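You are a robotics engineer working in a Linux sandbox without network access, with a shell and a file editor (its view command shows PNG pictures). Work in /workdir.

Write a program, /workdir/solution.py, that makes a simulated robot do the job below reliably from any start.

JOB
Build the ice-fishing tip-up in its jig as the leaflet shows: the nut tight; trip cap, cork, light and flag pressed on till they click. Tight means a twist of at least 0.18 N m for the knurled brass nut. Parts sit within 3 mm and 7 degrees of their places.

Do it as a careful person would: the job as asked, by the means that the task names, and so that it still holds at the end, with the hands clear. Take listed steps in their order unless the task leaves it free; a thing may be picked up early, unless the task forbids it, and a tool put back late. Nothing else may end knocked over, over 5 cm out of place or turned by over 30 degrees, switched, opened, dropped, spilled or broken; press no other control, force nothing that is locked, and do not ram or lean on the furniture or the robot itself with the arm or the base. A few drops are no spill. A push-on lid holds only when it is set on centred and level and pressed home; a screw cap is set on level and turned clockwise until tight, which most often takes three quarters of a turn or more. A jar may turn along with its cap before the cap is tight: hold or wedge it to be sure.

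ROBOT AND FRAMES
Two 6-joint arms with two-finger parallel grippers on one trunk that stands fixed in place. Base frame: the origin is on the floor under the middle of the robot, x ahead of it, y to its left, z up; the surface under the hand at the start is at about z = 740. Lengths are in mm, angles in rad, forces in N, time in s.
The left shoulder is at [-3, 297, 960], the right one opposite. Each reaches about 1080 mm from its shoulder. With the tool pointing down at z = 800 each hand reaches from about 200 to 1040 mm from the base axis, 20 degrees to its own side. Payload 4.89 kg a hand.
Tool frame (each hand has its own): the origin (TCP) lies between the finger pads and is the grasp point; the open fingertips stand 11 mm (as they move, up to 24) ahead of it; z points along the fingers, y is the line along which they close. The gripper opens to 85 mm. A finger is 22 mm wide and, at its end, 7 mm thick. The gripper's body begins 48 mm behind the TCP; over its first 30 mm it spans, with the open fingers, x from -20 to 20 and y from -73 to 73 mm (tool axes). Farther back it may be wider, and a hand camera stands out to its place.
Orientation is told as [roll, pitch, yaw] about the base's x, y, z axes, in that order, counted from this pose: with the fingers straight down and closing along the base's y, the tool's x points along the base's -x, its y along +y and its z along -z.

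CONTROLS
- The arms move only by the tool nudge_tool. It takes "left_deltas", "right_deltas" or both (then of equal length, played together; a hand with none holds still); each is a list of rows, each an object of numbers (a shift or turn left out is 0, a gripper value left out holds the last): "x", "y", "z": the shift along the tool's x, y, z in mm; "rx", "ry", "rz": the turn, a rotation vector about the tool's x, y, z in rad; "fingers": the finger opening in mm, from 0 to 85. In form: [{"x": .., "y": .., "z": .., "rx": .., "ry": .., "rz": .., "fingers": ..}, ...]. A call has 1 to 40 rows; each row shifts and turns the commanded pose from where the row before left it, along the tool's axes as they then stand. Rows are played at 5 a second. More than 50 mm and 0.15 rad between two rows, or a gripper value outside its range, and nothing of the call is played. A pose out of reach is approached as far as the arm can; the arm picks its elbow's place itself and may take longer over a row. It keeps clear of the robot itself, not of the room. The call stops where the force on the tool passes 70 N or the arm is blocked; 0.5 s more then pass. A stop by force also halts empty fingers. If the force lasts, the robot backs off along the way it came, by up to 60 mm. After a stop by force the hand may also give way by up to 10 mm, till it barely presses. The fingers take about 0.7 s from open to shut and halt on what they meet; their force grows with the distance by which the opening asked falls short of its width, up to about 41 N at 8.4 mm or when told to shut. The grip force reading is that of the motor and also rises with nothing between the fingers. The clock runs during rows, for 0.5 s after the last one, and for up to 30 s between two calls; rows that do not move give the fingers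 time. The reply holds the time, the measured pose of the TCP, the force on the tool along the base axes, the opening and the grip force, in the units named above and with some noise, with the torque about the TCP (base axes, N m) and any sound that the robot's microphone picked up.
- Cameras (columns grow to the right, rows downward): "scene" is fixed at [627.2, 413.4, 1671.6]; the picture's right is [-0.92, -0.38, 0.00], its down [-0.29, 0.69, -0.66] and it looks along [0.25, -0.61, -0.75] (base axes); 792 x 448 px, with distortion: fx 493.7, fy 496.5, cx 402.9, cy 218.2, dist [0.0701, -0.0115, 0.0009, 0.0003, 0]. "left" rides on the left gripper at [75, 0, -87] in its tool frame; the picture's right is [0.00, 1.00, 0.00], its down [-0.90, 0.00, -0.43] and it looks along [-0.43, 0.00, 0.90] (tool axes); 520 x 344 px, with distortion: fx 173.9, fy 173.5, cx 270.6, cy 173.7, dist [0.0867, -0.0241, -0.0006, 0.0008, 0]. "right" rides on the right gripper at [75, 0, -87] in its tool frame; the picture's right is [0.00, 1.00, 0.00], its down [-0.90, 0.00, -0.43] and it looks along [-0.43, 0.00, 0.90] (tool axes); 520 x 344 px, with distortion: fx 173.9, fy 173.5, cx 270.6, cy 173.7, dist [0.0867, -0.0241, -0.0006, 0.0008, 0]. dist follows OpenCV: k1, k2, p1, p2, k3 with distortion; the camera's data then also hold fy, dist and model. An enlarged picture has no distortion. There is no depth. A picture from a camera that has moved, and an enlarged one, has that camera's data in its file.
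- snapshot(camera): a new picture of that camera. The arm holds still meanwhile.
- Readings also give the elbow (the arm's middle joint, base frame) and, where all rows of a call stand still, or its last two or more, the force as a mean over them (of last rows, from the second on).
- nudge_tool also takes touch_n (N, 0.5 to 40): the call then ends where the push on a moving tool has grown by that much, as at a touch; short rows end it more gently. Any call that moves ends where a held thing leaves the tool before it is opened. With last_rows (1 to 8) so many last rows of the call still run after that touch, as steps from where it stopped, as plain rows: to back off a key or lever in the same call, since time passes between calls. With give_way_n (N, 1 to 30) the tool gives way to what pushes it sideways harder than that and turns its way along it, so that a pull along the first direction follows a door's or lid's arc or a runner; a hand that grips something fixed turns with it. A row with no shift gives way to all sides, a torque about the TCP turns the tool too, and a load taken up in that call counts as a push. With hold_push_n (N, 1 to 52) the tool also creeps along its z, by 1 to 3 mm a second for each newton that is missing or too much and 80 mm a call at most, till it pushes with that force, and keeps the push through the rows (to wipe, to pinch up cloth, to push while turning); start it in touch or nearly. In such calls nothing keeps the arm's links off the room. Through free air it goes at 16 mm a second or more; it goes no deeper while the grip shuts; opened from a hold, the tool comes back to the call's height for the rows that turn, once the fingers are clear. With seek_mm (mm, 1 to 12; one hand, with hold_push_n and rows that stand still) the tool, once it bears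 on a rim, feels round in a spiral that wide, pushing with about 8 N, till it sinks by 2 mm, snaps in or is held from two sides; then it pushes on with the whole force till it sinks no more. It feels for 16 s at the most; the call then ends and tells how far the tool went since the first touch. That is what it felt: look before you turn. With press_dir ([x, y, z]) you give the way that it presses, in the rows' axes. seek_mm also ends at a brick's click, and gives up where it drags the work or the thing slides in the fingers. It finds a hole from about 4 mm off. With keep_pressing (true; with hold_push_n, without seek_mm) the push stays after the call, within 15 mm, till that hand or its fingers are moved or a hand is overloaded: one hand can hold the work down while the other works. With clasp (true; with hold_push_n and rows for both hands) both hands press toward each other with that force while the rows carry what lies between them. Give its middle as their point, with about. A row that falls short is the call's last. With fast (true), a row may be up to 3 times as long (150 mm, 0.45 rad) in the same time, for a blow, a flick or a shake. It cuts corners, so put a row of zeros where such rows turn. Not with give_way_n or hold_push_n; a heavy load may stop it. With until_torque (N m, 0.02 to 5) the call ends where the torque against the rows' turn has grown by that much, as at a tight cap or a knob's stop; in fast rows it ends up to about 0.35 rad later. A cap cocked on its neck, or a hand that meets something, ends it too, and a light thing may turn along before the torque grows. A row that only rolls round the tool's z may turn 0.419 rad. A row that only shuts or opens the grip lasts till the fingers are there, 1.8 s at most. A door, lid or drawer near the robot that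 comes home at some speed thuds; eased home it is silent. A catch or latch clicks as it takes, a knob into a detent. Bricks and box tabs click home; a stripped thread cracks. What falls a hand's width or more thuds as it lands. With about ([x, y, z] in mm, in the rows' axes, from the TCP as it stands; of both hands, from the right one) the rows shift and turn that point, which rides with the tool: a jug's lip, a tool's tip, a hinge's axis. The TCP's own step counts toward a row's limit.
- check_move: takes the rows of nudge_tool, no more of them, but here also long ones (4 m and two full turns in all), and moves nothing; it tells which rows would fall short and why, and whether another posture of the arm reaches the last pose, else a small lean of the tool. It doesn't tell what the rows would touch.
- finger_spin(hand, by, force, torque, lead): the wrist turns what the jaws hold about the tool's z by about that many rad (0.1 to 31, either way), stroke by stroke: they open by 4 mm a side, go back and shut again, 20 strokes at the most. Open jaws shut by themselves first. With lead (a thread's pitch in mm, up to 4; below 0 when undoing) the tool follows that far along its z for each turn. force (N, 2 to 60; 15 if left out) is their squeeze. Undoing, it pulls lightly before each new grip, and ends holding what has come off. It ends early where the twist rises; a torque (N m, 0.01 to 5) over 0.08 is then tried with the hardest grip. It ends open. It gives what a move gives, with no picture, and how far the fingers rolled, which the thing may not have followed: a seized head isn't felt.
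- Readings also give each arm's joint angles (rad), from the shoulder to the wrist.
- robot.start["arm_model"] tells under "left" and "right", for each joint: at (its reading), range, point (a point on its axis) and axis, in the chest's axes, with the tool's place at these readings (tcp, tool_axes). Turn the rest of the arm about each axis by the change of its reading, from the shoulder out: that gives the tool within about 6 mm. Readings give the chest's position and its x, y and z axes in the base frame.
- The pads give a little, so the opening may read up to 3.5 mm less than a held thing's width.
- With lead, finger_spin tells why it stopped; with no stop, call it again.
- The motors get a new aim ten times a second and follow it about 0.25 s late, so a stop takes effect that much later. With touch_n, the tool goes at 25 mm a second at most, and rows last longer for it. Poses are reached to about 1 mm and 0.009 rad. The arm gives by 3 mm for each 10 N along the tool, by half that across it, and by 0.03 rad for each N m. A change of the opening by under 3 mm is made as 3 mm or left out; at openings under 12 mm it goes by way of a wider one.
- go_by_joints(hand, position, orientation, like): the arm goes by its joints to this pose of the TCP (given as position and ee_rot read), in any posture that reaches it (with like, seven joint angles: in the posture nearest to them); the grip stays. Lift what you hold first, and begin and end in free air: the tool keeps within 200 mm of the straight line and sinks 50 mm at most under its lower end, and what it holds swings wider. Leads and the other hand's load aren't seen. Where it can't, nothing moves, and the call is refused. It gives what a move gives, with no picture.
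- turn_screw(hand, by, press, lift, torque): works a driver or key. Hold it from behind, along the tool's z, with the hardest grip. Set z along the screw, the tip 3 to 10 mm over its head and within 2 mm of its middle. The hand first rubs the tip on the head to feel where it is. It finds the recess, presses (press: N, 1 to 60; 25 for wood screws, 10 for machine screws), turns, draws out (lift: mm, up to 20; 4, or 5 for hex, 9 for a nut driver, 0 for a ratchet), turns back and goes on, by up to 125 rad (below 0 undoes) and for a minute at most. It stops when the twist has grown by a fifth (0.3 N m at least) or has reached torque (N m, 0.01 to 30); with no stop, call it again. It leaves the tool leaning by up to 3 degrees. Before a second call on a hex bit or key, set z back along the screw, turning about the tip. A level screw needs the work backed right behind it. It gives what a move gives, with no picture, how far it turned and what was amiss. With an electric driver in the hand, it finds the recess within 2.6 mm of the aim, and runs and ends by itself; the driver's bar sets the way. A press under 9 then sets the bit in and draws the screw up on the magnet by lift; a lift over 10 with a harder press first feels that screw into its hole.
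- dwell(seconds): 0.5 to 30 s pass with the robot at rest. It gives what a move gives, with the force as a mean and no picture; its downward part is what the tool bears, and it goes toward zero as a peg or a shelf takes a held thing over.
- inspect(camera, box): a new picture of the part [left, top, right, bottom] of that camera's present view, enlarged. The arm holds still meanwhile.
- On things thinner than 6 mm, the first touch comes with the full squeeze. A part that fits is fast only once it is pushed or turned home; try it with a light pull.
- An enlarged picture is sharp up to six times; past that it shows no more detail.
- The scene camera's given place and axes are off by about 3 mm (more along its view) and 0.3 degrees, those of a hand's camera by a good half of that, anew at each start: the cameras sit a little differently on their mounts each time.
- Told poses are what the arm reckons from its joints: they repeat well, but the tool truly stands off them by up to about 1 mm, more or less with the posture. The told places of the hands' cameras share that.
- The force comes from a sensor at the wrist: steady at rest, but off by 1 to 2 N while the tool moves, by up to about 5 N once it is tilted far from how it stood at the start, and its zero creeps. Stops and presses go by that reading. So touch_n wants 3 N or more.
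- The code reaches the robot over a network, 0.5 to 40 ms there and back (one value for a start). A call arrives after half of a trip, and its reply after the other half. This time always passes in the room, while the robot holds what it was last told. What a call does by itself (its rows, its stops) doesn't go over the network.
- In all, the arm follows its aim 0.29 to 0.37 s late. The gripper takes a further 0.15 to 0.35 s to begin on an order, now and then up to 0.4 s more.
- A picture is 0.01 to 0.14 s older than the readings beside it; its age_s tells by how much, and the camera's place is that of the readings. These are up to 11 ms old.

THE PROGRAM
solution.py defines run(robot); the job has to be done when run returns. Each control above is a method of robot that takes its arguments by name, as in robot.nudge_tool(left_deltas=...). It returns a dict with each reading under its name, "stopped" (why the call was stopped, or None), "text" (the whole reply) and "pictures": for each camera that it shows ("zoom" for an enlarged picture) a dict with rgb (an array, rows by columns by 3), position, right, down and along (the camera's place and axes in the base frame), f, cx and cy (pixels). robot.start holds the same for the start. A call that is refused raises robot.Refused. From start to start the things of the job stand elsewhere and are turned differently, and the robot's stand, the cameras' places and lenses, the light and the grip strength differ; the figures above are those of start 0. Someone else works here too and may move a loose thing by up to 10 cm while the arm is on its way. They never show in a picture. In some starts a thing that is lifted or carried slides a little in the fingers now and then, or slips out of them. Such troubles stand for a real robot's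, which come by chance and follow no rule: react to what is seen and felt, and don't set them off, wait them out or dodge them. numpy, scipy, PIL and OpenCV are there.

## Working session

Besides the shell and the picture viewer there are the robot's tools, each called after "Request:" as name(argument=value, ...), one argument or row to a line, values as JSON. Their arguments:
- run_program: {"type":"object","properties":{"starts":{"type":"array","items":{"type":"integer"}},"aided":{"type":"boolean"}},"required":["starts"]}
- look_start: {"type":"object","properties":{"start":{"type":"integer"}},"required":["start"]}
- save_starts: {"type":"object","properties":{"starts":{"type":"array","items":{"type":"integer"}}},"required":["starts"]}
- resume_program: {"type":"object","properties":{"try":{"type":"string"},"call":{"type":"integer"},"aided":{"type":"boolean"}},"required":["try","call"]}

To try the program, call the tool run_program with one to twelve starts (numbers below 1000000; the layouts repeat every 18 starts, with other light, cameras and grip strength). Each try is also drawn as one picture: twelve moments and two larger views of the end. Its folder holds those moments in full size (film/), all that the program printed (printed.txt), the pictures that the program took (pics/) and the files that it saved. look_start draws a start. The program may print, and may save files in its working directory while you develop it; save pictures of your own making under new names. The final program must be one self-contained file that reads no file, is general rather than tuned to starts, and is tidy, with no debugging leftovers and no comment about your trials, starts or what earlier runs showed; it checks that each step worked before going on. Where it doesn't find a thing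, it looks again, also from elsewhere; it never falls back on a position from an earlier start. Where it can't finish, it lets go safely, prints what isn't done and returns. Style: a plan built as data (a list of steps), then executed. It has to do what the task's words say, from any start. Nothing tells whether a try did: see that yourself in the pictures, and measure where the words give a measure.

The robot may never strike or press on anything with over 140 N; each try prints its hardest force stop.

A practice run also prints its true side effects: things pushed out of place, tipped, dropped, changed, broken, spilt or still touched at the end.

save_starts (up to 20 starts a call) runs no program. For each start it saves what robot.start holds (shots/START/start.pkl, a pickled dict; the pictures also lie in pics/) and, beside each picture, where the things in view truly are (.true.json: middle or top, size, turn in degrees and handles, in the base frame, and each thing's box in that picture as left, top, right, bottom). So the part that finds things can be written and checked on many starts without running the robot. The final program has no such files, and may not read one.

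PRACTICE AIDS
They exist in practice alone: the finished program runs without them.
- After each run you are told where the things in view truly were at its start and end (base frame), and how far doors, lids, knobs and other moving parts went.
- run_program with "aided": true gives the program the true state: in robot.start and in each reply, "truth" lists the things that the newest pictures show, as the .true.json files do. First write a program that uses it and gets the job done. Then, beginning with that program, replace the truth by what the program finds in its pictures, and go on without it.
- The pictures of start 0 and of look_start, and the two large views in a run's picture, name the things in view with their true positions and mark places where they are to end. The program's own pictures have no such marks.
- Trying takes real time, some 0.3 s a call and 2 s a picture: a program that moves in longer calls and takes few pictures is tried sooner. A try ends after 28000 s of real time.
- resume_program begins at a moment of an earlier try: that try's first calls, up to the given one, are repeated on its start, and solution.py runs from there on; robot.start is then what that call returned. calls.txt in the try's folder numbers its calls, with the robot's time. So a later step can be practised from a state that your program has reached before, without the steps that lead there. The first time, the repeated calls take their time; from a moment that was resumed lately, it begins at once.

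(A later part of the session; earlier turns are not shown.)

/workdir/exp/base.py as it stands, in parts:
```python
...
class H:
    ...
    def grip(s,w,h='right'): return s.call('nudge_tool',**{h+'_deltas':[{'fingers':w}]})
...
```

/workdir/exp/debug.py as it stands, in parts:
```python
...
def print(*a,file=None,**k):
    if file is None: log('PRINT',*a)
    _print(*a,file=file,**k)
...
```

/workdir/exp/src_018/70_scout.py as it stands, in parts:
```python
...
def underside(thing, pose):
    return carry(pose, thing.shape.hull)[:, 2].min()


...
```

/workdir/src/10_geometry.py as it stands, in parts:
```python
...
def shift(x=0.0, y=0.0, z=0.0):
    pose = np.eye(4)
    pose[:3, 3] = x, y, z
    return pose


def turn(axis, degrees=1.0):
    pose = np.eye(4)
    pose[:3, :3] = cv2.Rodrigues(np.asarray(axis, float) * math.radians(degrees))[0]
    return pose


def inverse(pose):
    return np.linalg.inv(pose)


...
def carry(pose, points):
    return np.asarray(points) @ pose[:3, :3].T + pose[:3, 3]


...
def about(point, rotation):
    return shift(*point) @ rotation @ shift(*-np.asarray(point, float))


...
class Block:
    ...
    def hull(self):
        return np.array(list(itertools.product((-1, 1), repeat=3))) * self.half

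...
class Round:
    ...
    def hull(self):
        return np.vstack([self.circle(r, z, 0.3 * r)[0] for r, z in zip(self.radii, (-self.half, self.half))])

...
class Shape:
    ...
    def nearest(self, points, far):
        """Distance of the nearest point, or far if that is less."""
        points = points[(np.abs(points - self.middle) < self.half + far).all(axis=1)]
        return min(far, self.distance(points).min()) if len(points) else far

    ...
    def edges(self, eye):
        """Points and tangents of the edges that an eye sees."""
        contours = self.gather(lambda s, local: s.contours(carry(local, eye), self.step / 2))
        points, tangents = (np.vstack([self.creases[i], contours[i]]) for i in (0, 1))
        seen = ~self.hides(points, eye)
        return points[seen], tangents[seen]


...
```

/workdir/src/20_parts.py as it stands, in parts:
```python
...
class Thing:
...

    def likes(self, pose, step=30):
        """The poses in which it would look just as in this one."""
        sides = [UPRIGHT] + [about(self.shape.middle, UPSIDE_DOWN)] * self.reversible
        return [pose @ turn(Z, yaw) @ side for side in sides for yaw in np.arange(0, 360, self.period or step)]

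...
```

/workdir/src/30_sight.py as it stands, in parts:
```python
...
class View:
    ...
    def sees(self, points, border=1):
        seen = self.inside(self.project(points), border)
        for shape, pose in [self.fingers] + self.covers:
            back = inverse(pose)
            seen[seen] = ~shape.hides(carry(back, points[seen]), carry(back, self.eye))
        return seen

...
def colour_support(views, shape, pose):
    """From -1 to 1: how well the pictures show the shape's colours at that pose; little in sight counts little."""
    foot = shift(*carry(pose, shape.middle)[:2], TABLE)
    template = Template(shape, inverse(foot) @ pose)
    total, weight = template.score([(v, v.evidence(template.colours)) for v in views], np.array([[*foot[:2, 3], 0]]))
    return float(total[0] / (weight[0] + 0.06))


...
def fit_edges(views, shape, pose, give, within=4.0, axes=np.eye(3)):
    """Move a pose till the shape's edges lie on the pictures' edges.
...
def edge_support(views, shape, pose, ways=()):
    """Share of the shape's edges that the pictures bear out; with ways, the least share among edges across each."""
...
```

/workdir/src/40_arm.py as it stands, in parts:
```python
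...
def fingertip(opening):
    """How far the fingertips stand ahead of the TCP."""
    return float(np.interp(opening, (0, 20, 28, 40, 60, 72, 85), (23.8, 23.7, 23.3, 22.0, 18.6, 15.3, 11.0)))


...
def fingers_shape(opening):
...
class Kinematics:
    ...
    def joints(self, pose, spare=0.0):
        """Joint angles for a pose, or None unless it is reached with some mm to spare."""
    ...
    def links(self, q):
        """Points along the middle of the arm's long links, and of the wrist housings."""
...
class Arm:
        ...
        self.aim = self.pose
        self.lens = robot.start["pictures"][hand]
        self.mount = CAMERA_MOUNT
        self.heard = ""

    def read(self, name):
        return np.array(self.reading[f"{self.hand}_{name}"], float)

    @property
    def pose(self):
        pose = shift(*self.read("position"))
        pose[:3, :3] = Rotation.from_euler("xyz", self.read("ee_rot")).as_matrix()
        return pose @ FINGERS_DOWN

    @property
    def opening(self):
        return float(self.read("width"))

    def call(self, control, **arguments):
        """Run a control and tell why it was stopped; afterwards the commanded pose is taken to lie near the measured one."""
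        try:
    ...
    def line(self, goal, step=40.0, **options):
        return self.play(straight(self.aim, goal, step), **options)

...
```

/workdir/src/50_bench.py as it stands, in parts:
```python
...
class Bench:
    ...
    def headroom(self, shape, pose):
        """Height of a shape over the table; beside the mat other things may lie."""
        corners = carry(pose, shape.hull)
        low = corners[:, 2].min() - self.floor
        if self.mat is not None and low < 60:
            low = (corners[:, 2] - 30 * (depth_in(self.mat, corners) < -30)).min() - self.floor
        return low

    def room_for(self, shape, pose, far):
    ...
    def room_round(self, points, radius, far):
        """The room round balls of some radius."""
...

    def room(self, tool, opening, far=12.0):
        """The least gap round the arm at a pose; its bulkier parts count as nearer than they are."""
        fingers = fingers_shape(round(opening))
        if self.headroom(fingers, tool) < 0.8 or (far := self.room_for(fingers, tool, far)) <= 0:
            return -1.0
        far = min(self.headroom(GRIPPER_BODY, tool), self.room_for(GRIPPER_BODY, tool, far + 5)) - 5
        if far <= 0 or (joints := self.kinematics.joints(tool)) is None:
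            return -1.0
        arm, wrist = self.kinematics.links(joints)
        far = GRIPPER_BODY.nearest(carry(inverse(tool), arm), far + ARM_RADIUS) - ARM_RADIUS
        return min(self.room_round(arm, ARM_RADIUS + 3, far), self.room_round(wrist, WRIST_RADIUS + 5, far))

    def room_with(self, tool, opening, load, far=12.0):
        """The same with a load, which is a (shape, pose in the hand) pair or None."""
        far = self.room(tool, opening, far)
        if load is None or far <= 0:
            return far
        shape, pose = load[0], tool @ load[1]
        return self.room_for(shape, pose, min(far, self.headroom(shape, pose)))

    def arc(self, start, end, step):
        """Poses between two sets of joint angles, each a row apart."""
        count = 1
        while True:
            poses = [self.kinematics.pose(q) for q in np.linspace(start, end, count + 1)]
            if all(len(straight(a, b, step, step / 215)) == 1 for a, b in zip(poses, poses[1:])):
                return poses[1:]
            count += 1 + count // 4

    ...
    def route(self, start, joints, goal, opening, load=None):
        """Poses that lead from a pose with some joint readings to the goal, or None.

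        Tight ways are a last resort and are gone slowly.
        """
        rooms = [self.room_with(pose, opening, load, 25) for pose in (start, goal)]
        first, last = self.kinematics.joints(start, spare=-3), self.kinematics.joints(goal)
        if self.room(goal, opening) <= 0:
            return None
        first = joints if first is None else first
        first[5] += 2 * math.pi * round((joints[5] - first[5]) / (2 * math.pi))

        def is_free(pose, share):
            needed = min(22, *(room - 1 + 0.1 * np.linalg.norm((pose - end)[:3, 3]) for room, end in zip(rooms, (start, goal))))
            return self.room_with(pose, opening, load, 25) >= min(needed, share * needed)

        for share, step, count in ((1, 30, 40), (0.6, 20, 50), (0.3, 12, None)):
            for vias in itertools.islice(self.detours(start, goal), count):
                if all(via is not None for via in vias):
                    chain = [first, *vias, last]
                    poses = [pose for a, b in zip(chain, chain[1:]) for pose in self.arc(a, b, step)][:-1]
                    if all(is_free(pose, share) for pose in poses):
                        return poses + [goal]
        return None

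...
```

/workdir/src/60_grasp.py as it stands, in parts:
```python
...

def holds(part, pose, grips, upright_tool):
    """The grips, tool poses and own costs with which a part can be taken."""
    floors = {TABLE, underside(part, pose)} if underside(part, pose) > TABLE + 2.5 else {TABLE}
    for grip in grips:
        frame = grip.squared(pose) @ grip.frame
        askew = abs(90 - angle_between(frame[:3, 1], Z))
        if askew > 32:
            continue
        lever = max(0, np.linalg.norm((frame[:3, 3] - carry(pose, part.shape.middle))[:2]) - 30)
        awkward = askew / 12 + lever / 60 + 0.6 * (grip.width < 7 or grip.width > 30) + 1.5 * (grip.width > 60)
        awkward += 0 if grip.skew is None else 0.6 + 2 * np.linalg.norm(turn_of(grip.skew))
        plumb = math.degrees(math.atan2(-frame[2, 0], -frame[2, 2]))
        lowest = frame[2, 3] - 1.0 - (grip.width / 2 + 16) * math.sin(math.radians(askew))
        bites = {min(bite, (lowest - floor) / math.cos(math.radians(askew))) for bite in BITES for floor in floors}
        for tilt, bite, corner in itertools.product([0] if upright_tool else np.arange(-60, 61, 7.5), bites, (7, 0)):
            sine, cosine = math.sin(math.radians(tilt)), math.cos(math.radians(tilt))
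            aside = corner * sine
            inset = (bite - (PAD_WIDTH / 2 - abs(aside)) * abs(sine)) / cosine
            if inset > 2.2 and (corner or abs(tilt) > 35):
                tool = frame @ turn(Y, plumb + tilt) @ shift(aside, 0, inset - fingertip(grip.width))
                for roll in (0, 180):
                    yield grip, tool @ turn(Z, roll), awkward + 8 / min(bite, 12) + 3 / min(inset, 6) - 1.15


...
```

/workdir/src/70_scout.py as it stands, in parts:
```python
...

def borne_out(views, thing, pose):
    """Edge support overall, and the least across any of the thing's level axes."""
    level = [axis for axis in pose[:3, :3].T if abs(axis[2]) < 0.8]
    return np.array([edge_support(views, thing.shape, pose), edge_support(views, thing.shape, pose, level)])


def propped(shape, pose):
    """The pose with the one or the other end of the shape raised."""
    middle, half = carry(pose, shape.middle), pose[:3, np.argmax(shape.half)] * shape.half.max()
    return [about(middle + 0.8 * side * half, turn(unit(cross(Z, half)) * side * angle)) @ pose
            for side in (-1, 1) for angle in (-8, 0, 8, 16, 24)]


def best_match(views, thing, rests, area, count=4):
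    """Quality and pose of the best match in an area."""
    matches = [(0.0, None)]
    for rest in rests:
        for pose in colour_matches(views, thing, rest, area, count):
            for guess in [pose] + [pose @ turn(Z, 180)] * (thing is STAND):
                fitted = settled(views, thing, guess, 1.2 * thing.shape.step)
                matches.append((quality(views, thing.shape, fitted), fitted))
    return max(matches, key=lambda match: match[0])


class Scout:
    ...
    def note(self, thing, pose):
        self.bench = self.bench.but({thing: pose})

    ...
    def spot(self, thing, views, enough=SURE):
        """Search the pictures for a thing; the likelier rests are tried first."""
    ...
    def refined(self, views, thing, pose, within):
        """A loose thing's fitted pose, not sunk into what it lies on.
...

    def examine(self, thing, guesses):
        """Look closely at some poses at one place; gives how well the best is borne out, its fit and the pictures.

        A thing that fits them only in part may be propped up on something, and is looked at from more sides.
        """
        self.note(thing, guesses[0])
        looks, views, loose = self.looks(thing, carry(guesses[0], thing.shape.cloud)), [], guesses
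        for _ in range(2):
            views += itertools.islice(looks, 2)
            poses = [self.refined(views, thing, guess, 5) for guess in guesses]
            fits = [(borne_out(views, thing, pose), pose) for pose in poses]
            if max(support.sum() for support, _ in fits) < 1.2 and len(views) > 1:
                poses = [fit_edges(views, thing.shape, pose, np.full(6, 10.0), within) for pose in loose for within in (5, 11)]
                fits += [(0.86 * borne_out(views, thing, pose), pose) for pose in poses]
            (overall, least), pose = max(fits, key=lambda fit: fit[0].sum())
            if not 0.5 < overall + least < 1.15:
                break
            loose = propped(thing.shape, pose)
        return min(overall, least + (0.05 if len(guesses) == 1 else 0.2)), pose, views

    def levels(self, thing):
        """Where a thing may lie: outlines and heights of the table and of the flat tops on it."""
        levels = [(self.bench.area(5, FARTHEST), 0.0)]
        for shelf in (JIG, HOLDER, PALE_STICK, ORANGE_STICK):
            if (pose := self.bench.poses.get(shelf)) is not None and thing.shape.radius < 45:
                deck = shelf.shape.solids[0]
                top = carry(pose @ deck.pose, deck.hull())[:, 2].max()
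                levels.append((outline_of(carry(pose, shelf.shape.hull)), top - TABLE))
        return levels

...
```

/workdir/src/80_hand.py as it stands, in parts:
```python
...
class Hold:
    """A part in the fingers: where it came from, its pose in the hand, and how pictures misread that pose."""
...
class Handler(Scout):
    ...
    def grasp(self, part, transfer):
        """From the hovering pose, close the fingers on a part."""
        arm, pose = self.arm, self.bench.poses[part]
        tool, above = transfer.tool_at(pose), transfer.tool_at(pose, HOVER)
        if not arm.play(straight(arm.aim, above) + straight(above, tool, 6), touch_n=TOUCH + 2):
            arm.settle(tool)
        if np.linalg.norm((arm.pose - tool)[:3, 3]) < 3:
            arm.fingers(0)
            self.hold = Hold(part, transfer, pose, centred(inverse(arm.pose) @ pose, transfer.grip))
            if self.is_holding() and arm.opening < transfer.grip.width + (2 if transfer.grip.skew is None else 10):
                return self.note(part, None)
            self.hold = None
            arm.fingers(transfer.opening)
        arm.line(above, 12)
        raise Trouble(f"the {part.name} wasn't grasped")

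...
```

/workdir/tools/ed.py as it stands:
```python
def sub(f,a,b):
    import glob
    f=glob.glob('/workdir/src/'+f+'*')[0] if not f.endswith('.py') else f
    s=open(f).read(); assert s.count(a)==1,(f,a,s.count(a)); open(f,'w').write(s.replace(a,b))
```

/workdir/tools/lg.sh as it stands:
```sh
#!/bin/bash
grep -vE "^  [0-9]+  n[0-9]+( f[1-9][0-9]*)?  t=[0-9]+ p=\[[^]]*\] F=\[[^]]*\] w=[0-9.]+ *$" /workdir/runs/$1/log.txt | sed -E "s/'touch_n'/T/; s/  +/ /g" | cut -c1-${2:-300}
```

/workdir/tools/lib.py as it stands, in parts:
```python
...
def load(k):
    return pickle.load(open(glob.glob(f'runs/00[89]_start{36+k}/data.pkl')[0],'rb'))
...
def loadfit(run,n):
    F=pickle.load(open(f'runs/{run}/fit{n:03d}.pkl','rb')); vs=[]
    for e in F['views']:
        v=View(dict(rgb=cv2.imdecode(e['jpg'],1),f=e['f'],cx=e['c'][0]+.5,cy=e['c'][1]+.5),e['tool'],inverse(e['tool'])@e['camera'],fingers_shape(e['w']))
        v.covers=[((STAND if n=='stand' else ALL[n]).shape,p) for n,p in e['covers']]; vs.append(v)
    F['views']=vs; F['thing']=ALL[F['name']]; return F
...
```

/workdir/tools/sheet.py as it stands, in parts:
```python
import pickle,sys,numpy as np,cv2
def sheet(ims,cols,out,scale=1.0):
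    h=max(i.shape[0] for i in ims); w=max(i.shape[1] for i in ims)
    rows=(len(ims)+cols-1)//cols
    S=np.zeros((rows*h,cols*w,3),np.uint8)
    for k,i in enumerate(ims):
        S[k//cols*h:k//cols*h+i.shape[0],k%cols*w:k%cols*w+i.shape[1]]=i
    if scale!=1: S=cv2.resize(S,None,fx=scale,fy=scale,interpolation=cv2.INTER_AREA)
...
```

View /tmp/a.jpg

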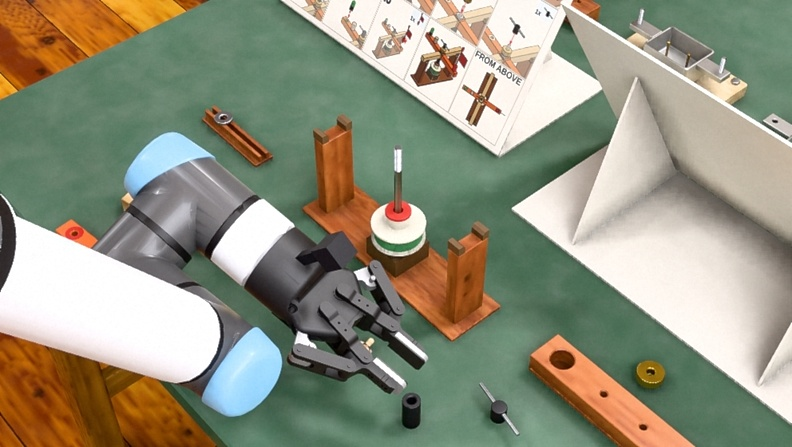

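```bash
cd /workdir && bash tools/lg.sh 022_start6 200 | awk '/INJECT drop line/,0' | grep -E "INJECT|FIT|PRINT" | head -12; for s in 5 0 4; do bash tools/lg.sh 022_start$s 200 | grep -B1 -m1 "no way to take"; done; ls runs/022_start6/film
```

```text
INJECT drop line spool at share 0.61 [ 923. -312. 938.]
PRINT Setback: injected drop.
FIT 11 confirm spool moved [-1.2 -0.4 1.1] [-0. 0. 0.] edge 0.08/0.07 at [ 930.3 -312.3 741.2] err [-96.8 42.6 -14.9] n1 score 0.08 up [-0. 0. 1.]
FIT 12 confirm spool moved [-3. 0.5 6.8] [-5.2 12.3 5.8] edge 0.27/0.23 at [1035.9 -350.5 772.9] err [-6.5 -3.5 3.2] n2 score 0.23 up [-1. -0. 0.2]
PRINT Setback: the line spool isn't found.
PRINT Setback: the line spool isn't found.
FIT 13 confirm spool moved [1.1 0.1 0.1] [-0. 0. 0.2] edge 0.19/0.11 at [1042. -354.8 768.3] err [-2.6 -2.7 -5.4] n2 score 0.19 up [-1. 0. 0.]
PRINT Setback: the line spool isn't found.
FIT 14 confirm spool moved [-0.7 0.4 2. ] [-0. 0. 1.4] edge 0.20/0.20 at [1038.7 -351.6 771.3] err [-4.8 -3.3 -2.5] n2 score 0.20 up [-1. -0. 0.]
PRINT Setback: the line spool isn't found.
FIT 15 confirm spool moved [ 1.2 -0.2 -1.5] [-0. 0. -2.2] edge 0.18/0.15 at [1039.1 -352. 770.8] err [-5.1 -1.8 -3. ] n2 score 0.18 up [-1. -0. 0.]
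PRINT Setback: the line spool isn't found.
FIT 24 confirm washer moved [ 0.1 -0.2 0. ] [ 0. -0. -0.] edge 0.89/0.77 at [ 900. -189.2 744.1] err [ 1. -0.2 -1. ] n1 score 0.89 up [-0. 0. 1.]
PRINT Setback: there is no way to take the red drag washer.
FIT 34 confirm washer moved [-2. 2.1 -2.1] [ 2.8 -2.1 0.1] edge 0.93/0.88 at [898. -40.9 738.5] err [-1.1 0.2 -1.6] n1 score 0.80 up [0. 0. 1.]
PRINT Setback: there is no way to take the steel top washer.
FIT 15 confirm washer moved [ 0.7 -0.4 -0.3] [-0. 0. -0.] edge 0.71/0.46 at [ 908.2 -148.3 740.9] err [ 0.1 -0.3 -2.2] n4 score 0.71 up [-0. -0. 1.]
PRINT Setback: there is no way to take the red drag washer.
00_0s.png
01_24s.png
02_75s.png
03_127s.png
04_160s.png
05_232s.png
06_301s.png
07_482s.png
08_666s.png
09_886s.png
10_1233s.png
11_1356s.png
```

```bash
cd /workdir && python3 -c "
import cv2,numpy as np
f=lambda r,n:cv2.imread(f'runs/022_start{r}/fit{n:03d}.jpg')[:,:1280]
im=np.vstack([f(6,12),f(5,24),f(0,34),f(4,15)]); cv2.imwrite('/tmp/a.jpg',cv2.resize(im,None,fx=.75,fy=.75,interpolation=cv2.INTER_AREA))"
```

```text
(no output)
```

View /tmp/a.jpg

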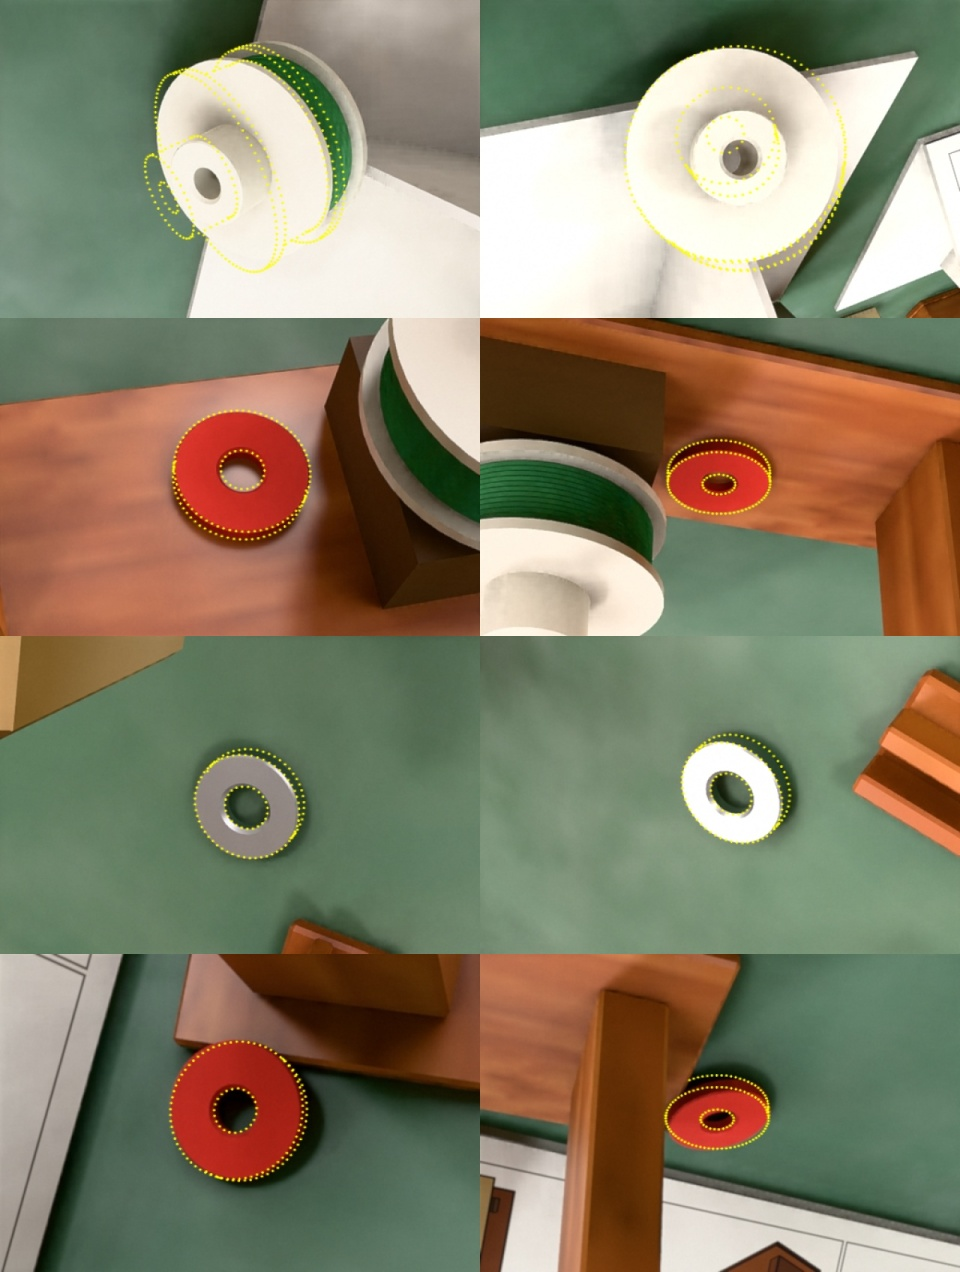

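```bash
cd /workdir && for s in 14 1 2 5 17; do echo "== $s"; bash tools/lg.sh 022_start$s 150 | grep -E "INJECT drop|PRINT|^> take" | grep -A2 -E "INJECT drop|PRINT Setback: the" | grep -vE "injected drop|^--" | sed -E 's/goal.*//; s/^> take//' ; done
cat > /tmp/t5.py <<'E'
exec(open('/workdir/tools/lib.py').read())
def roam(views,thing,pose,rounds=3,n=12,seed=0):
    random=np.random.default_rng(seed); S=thing.shape
    best=(borne_out(views,thing,pose),pose)
    for spread in np.geomspace(1,0.5,rounds):
        base=best[1]
        for _ in range(n):
            pivot=carry(base,S.hull[random.integers(len(S.hull))]*0.7+0.3*S.middle)
            ang=min(30,math.degrees(16/S.radius))
            G=shift(*random.normal(0,3*spread,3))@about(pivot,turn(random.normal(0,ang*spread,3)*(1,1,.5)))@base
            Q=fit_edges(views,S,G,np.full(6,12.),9)
            best=max(best,(borne_out(views,thing,Q),Q),key=lambda f:f[0].sum())
    return best
for run,n,tr in (('022_start6',12,774),('022_start6',13,774),('022_start6',14,774),('021_start12',8,764),('021_start12',19,763),('021_start9',8,750),('020_start13',23,753),('022_start4',15,745)):
    F=loadfit(run,n); vs=F['views']; th=F['thing']; P=F['out']
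    for seed in (0,1):
        t=time.time(); s,Q=roam(vs,th,P,seed=seed)
        print(run,n,len(vs),'%.1fs'%(time.time()-t),np.round(borne_out(vs,th,P),2),'->',np.round(s,2),carry(Q,th.shape.middle),tr,Q[2,:3])
E
python3 /tmp/t5.py
```

```text
== 14
PRINT Setback: the pale cross stick has moved.
 pale cross stick cost 0.5 w22 tilt 1/0 slide 0.0 
 orange flag stick cost 3.9 w22 skew tilt 21/15 slide 0.0 
INJECT drop orange flag stick at share 0.00 [1025. -250. 830.]
 orange flag stick cost 4.4 w22 skew tilt 23/7 slide 0.0 
INJECT drop steel top washer at share 0.00 [871. -37. 834.]
 steel top washer cost 3.0 w22 tilt 8/8 slide 7.0 
PRINT Setback: the steel top washer wasn't grasped.
 steel top washer cost 3.2 w22 tilt 8/7 slide 7.0 
 knurled brass nut cost 0.2 w28 tilt 15/15 slide 0.0 
INJECT drop black trip cap at share 0.00 [ 674. -614. 824.]
 black trip cap cost 1.0 w16 tilt 0/0 slide 0.0 
INJECT drop hook cork at share 0.47 [ 837. -499. 824.]
 hook cork cost 0.8 w20 tilt 0/0 slide 0.0 
== 1
INJECT drop spool shaft at share 0.24 [ 859. -458. 1058.]
 spool shaft cost 0.1 w8 tilt 0/0 slide 0.0 
PRINT Setback: the line spool has moved.
 line spool cost 2.7 w24 tilt 23/23 slide 0.0 
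 red drag washer cost 2.5 w28 tilt 30/30 slide 7.0 
INJECT drop red drag washer at share 0.00 [868. 4. 835.]
 red drag washer cost 3.1 w28 tilt 30/30 slide 7.0 
INJECT drop black trip cap at share 0.60 [ 678. -559. 800.]
 black trip cap cost 1.2 w16 tilt 8/7 slide 0.0 
INJECT drop red signal flag at share 0.00 [ 711. -573. 827.]
 red signal flag cost 3.8 w21 tilt 38/55 slide 0.0 
== 2
INJECT drop black guide tube at share 0.00 [ 780. -582. 841.]
 black guide tube cost 5.0 w18 tilt 60/30 slide 0.0 
INJECT drop pale cross stick at share 0.00 [961. -76. 828.]
 pale cross stick cost 3.3 w22 tilt 30/29 slide 0.0 
INJECT drop green strike light at share 0.00 [ 729. -544. 824.]
 green strike light cost 5.7 w18 tilt 53/38 slide 0.0 
INJECT drop red signal flag at share 0.77 [ 768. -273. 951.]
 red signal flag cost 3.2 w21 tilt 38/55 slide 0.0 
== 5
PRINT Setback: the spool shaft has slipped out.
 spool shaft cost 0.1 w8 tilt 0/0 slide 0.0 
 line spool cost 1.7 w58 tilt 30/30 slide 4.0 
INJECT drop red drag washer at share 0.60 [ 891. -149. 940.]
 orange flag stick cost 1.8 w22 tilt 30/30 slide 0.0 
INJECT drop orange flag stick at share 0.00 [ 999. -158. 827.]
 orange flag stick cost 1.8 w22 tilt 30/30 slide 0.0 
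PRINT Setback: there is no way to take the red drag washer.
PRINT Setback: there is no way to take the red drag washer.
PRINT Setback: there is no way to take the red drag washer.
PRINT Setback: there is no way to take the red drag washer.
PRINT Setback: there is no way to take the red drag washer.
PRINT Setback: there is no way to take the red drag washer.
PRINT Setback: there is no way to take the red drag washer.
PRINT Setback: there is no way to take the red drag washer.
PRINT Giving up: the red drag washer can't be put in place.
PRINT Not done: red drag washer, black guide tube, pale cross stick, orange flag stick, steel top washer, knurled brass nut, black trip cap, hook cork
== 17
INJECT drop spool shaft at share 0.00 [ 910. -511. 953.]
 spool shaft cost 0.2 w8 tilt 0/0 slide 0.0 
INJECT drop black guide tube at share 0.71 [ 891. -381. 964.]
PRINT Setback: there is no way to take the black guide tube.
PRINT Setback: there is no way to take the black guide tube.
PRINT Setback: there is no way to take the black guide tube.
PRINT Setback: there is no way to take the black guide tube.
PRINT Setback: there is no way to take the black guide tube.
PRINT Setback: there is no way to take the black guide tube.
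 black guide tube cost 13.8 w18 tilt 27/68 slide 4.0 
PRINT Setback: the arm was stopped on its way.
PRINT Setback: there is no room to move the fingers.
PRINT Setback: there is no room to move the fingers.
PRINT Giving up: the black guide tube can't be put in place.
PRINT The hand isn't clear: there is no room to move the fingers.
022_start6 12 2 3.7s [0.27 0.27] -> [0.69 0.69] [1027.63 -355.68  772.98] 774 [-0.8  -0.19  0.57]
022_start6 12 2 4.0s [0.27 0.27] -> [0.69 0.69] [1027.62 -355.68  772.98] 774 [-0.81 -0.17  0.57]
022_start6 13 2 4.4s [0.19 0.14] -> [0.72 0.72] [1027.5  -356.11  773.26] 774 [-0.82 -0.1   0.56]
022_start6 13 2 4.5s [0.19 0.14] -> [0.72 0.72] [1027.51 -356.13  773.24] 774 [-0.81 -0.15  0.56]
022_start6 14 2 3.8s [0.2 0.2] -> [0.64 0.64] [1027.98 -355.8   772.24] 774 [-0.82 -0.07  0.57]
022_start6 14 2 3.8s [0.2 0.2] -> [0.65 0.65] [1027.98 -355.84  772.22] 774 [-0.81 -0.15  0.57]
021_start12 8 2 3.9s [0.57 0.57] -> [0.58 0.57] [ 724.68 -218.56  753.05] 764 [-0.81  0.57 -0.14]
021_start12 8 2 3.9s [0.57 0.57] -> [0.58 0.57] [ 724.7  -218.56  753.04] 764 [-0.81  0.57 -0.14]
021_start12 19 2 4.0s [0.48 0.48] -> [0.62 0.54] [ 761.99 -234.39  763.43] 763 [-0.08  0.98  0.18]
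021_start12 19 2 3.9s [0.48 0.48] -> [0.62 0.54] [ 761.99 -234.39  763.44] 763 [-0.08  0.98  0.18]
021_start9 8 2 3.2s [0.46 0.41] -> [0.52 0.48] [ 694.88 -563.37  747.89] 750 [-0.46  0.88 -0.11]
021_start9 8 2 3.4s [0.46 0.41] -> [0.55 0.46] [ 694.85 -562.71  749.38] 750 [-0.38  0.92 -0.1 ]
020_start13 23 2 3.8s [0.45 0.45] -> [0.53 0.53] [ 951.18 -273.15  751.71] 753 [-0.99  0.11 -0.13]
020_start13 23 2 3.7s [0.45 0.45] -> [0.53 0.48] [ 951.16 -272.96  752.44] 753 [-0.94  0.3  -0.15]
022_start4 15 2 2.1s [0.7 0.7] -> [0.93 0.92] [ 907.82 -148.28  743.78] 745 [ 0.11 -0.16  0.98]
022_start4 15 2 2.0s [0.7 0.7] -> [0.93 0.93] [ 907.81 -148.31  743.79] 745 [ 0.03 -0.19  0.98]
```

```bash
cd /workdir && cat > /tmp/e4.py <<'E'
exec(open('/workdir/tools/ed.py').read())
# the arm itself is an obstacle for fingers and load
s=open('src/50_bench.py').read()
a=s.index('    def room(self'); b=s.index('    def arc(')
s=s[:a]+'''    def room(self, tool, opening, far=12.0, load=None):
        """The least gap round the arm at a pose, and between the hand and the arm; bulky parts count as nearer.

        A load is a (shape, pose in the hand) pair.
        """
        fingers = fingers_shape(round(opening))
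        if self.headroom(fingers, tool) < 0.8 or (far := self.room_for(fingers, tool, far)) <= 0:
            return -1.0
        far = min(self.headroom(GRIPPER_BODY, tool), self.room_for(GRIPPER_BODY, tool, far + 5)) - 5
        if far <= 0 or (joints := self.kinematics.joints(tool)) is None:
            return -1.0
        arm, wrist = self.kinematics.links(joints)
        far = min(self.room_round(arm, ARM_RADIUS + 3, far), self.room_round(wrist, WRIST_RADIUS + 5, far))
        carried = [(GRIPPER_BODY, tool), (fingers, tool)]
        if load and far > 0:
            carried.append((load[0], tool @ load[1]))
            far = self.room_for(*carried[-1], min(far, self.headroom(*carried[-1])))
        return min(shape.nearest(carry(inverse(pose), arm), far + ARM_RADIUS) for shape, pose in carried) - ARM_RADIUS

'''+s[b:]
s=s.replace('self.room_with(pose, opening, load, 25)','self.room(pose, opening, 25, load)')
open('src/50_bench.py','w').write(s)
# corner pinch
sub('60','''        for tilt, bite, corner in itertools.product([0] if upright_tool else np.arange(-60, 61, 7.5), bites, (7, 0)):
            sine, cosine = math.sin(math.radians(tilt)), math.cos(math.radians(tilt))
            aside = corner * sine
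            inset = (bite - (PAD_WIDTH / 2 - abs(aside)) * abs(sine)) / cosine
            if inset > 2.2 and (corner or abs(tilt) > 35):
                tool = frame @ turn(Y, plumb + tilt) @ shift(aside, 0, inset - fingertip(grip.width))
                for roll in (0, 180):
                    yield grip, tool @ turn(Z, roll), awkward + 8 / min(bite, 12) + 3 / min(inset, 6) - 1.15
''','''        for tilt, bite in itertools.product([0] if upright_tool else np.arange(-60, 61, 7.5), bites):
            for aside, inset in pad_spots(tilt, bite, part.is_thin):
                tool = frame @ turn(Y, plumb + tilt) @ shift(aside, 0, inset - fingertip(grip.width))
                for roll in (0, 180):
                    yield grip, tool @ turn(Z, roll), awkward + 8 / min(bite, 12) + 3 / min(inset, 6) - 1.15
''')
sub('60','''def holds(part, pose, grips, upright_tool):''','''def pad_spots(tilt, bite, thin):
    """Where on a tilted pad a part may be met: how far from its middle line and from its end.

    The pad's lowest corner reaches bite mm below that spot. A thin part that lies flat has to be taken by that corner.
    """
    sine, cosine = math.sin(math.radians(tilt)), math.cos(math.radians(tilt))
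    by_corner = thin and bite < min(BITES)
    for aside in [8 * np.sign(sine)] if by_corner else [7 * sine] + [0] * (abs(tilt) > 35):
        inset = (bite - (PAD_WIDTH / 2 - abs(aside)) * abs(sine)) / cosine
        if inset > (0.9 if by_corner else 2.2):
            yield aside, inset


def holds(part, pose, grips, upright_tool):''')
sub('20','''    def likes(self, pose, step=30):''','''    @property
    def is_thin(self):
        return self.shape.half.min() < 3

    def likes(self, pose, step=30):''')
sub('80','''            arm.fingers(0)
            self.hold = Hold(''','''            if part.is_thin and carry(tool, fingers_shape(0).hull)[:, 2].min() > underside(part, pose) - 0.5:
                grounded = arm.line(shift(z=-5) @ tool, 0.5, touch_n=3.5)
                arm.line(shift(z=0.8) @ arm.aim if grounded else tool)
            arm.fingers(0)
            self.hold = Hold(''')
# examination
s=open('src/70_scout.py').read()
a=s.index('def borne_out'); b=s.index('def best_match')
s=s[:a]+'''def borne_out(views, thing, pose):
    """Edge support overall, and the least across any of the thing's level axes; less for a thing that is mostly hidden."""
    shape, level = thing.shape, [axis for axis in pose[:3, :3].T if abs(axis[2]) < 0.8]
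    in_sight = max([view.sees(carry(pose, shape.edges(carry(inverse(pose), view.eye))[0])).mean() for view in views], default=0)
    return min(1, in_sight / 0.4) * np.array([edge_support(views, shape, pose), edge_support(views, shape, pose, level)])


def roamed(views, thing, pose):
    """The best of many free fits round a pose, for a thing that may lean on something."""
    shape, random = thing.shape, np.random.default_rng(0)
    best, degrees = (0, pose), min(30, math.degrees(16 / shape.radius))
    for spread in (1, 0.7, 0.5):
        for start in [best[1]] * 12:
            pivot = carry(start, 0.7 * random.choice(shape.hull) + 0.3 * shape.middle)
            tipped = about(pivot, turn(random.normal(0, degrees * spread, 3) * (1, 1, 0.5)))
            pose = fit_edges(views, shape, shift(*random.normal(0, 3 * spread, 3)) @ tipped @ start, np.full(6, 12.0), 9)
            pose = shift(z=max(0, TABLE - 0.5 - underside(thing, pose))) @ pose
            best = max(best, (borne_out(views, thing, pose).sum(), pose), key=lambda fit: fit[0])
    return best[1]


'''+s[b:]
a=s.index('    def examine('); b=s.index('    def levels')
s=s[:a]+'''    def examine(self, thing, guesses):
        """Look closely at some poses at one place; gives how well the best is borne out, its fit and the pictures.

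        A thing that fits them only in part is fitted freely, and then looked at from more sides.
        """
        self.note(thing, guesses[0])
        looks, views, single = self.looks(thing, carry(guesses[0], thing.shape.cloud)), [], len(guesses) == 1

        def rated(pose, trust=1.0):
            return trust * borne_out(views, thing, pose) * (colour_support(views, thing.shape, pose) > -0.45), pose

        def best(fits):
            return max(fits, key=lambda fit: fit[0].sum())

        for _ in range(2):
            views += itertools.islice(looks, 2)
            support, pose = best(rated(self.refined(views, thing, guess, 5)) for guess in guesses)
            if 0.4 * single <= support.sum() < 1.3 and len(views) > 1:
                free = roamed(views, thing, pose)
                level = self.refined(views, thing, shift(*carry(free - pose, thing.shape.middle)[:2]) @ pose, 3)
                support, pose = best([(support, pose), rated(level), rated(free, 0.86)])
            if not 0.6 < support.sum() < 1.1:
                break
        return min(support[0], support[1] + (0.05 if single else 0.2)), pose, views

'''+s[b:]
open('src/70_scout.py','w').write(s)
E
python3 /tmp/e4.py; grep -n "room_with" src/*.py tools/*.py | head; cat > /tmp/t6.py <<'E'
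exec(open('/workdir/tools/lib.py').read())
import re,collections
R=collections.defaultdict(list)
for d in sorted(glob.glob('runs/018_*')+glob.glob('runs/02[12]_*')):
    L=open(d+'/log.txt').read()
    for m in re.finditer(r'FIT (\d+) confirm .* err \[([^\]]*)\]',L):
        try: F=loadfit(d[5:],int(m[1]))
        except Exception as e: continue
        e=np.linalg.norm([float(x) for x in m[2].split()])
        if e>3.5 and F['thing'] is not FLAG or e>30: continue
        vs,th,P=F['views'],F['thing'],F['out']
        R[th.name].append((colour_support(vs,th.shape,P),*borne_out(vs,th,P)))
for k,v in R.items():
    v=np.array(v); print(k,len(v),'colour',np.percentile(v[:,0],[0,10,50]),'sum',np.percentile(v[:,1:].sum(1),[0,10,30,50]))
E
python3 /tmp/t6.py
```

```text
spool shaft 35 colour [-0.44 -0.38 -0.18] sum [0.88 1.08 1.39 1.49]
line spool 21 colour [0.12 0.14 0.68] sum [0.87 1.02 1.43 1.53]
red drag washer 37 colour [-0.    0.01  0.41] sum [1.31 1.35 1.53 1.86]
black guide tube 17 colour [0.06 0.29 0.39] sum [1.66 1.75 1.84 1.88]
pale cross stick 17 colour [0.23 0.35 0.54] sum [1.27 1.29 1.49 1.58]
orange flag stick 23 colour [-0.06  0.19  0.44] sum [1.24 1.31 1.46 1.52]
steel top washer 25 colour [0.23 0.33 0.48] sum [1.52 1.63 1.71 1.87]
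knurled brass nut 19 colour [-0.58 -0.5   0.26] sum [1.17 1.36 1.55 1.62]
black trip cap 17 colour [-0.05  0.21  0.54] sum [1.41 1.51 1.58 1.71]
hook cork 26 colour [-0.4  -0.01  0.37] sum [0.64 1.51 1.63 1.67]
green strike light 24 colour [-0.23 -0.03  0.41] sum [1.26 1.37 1.45 1.49]
red signal flag 25 colour [-0.28  0.07  0.54] sum [0.25 0.99 1.44 1.58]
```

```bash
cd /workdir && wc -l src/*.py && ls && ls exp tools && grep -n "colour_support" src/*.py
```

```text
   275 src/10_geometry.py
   157 src/20_parts.py
    35 src/25_plan.py
   322 src/30_sight.py
   212 src/40_arm.py
   160 src/50_bench.py
   263 src/60_grasp.py
   292 src/70_scout.py
   196 src/80_hand.py
   305 src/90_build.py
  2217 total
__pycache__
exp
log.txt
pics
runs
shots
solution.py
src
start0
tools
exp:
M.pkl
base.py
collect.py
collect2.py
debug.py
drop.py
inject.py
mats.pkl
old_build.py.txt
probe_arm.py
ref.pkl
run1.py
seats.pkl
slides.pkl
solution_015.py
src_018

tools:
build.sh
colours.py
dims.py
dims2.py
ed.py
leaf.py
lg.sh
lib.py
map.py
mkref.py
mont.py
rect.py
res.sh
seats.py
sheet.py
slides.py
slides2.py
stand.py
sum.sh
tfall.py
tp.sh
tplan.py
ts.sh
tsearch.py
why.py
src/30_sight.py:188:def colour_support(views, shape, pose):
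src/70_scout.py:18:    return 0.6 * colour_support(views, shape, pose) + edge_support(views, shape, pose)
src/70_scout.py:223:            return trust * borne_out(views, thing, pose) * (colour_support(views, thing.shape, pose) > -0.45), pose
src/90_build.py:33:    return (level + 0.6 * colour_support(views, shape, pose)) * (level > SEEN), pose
```

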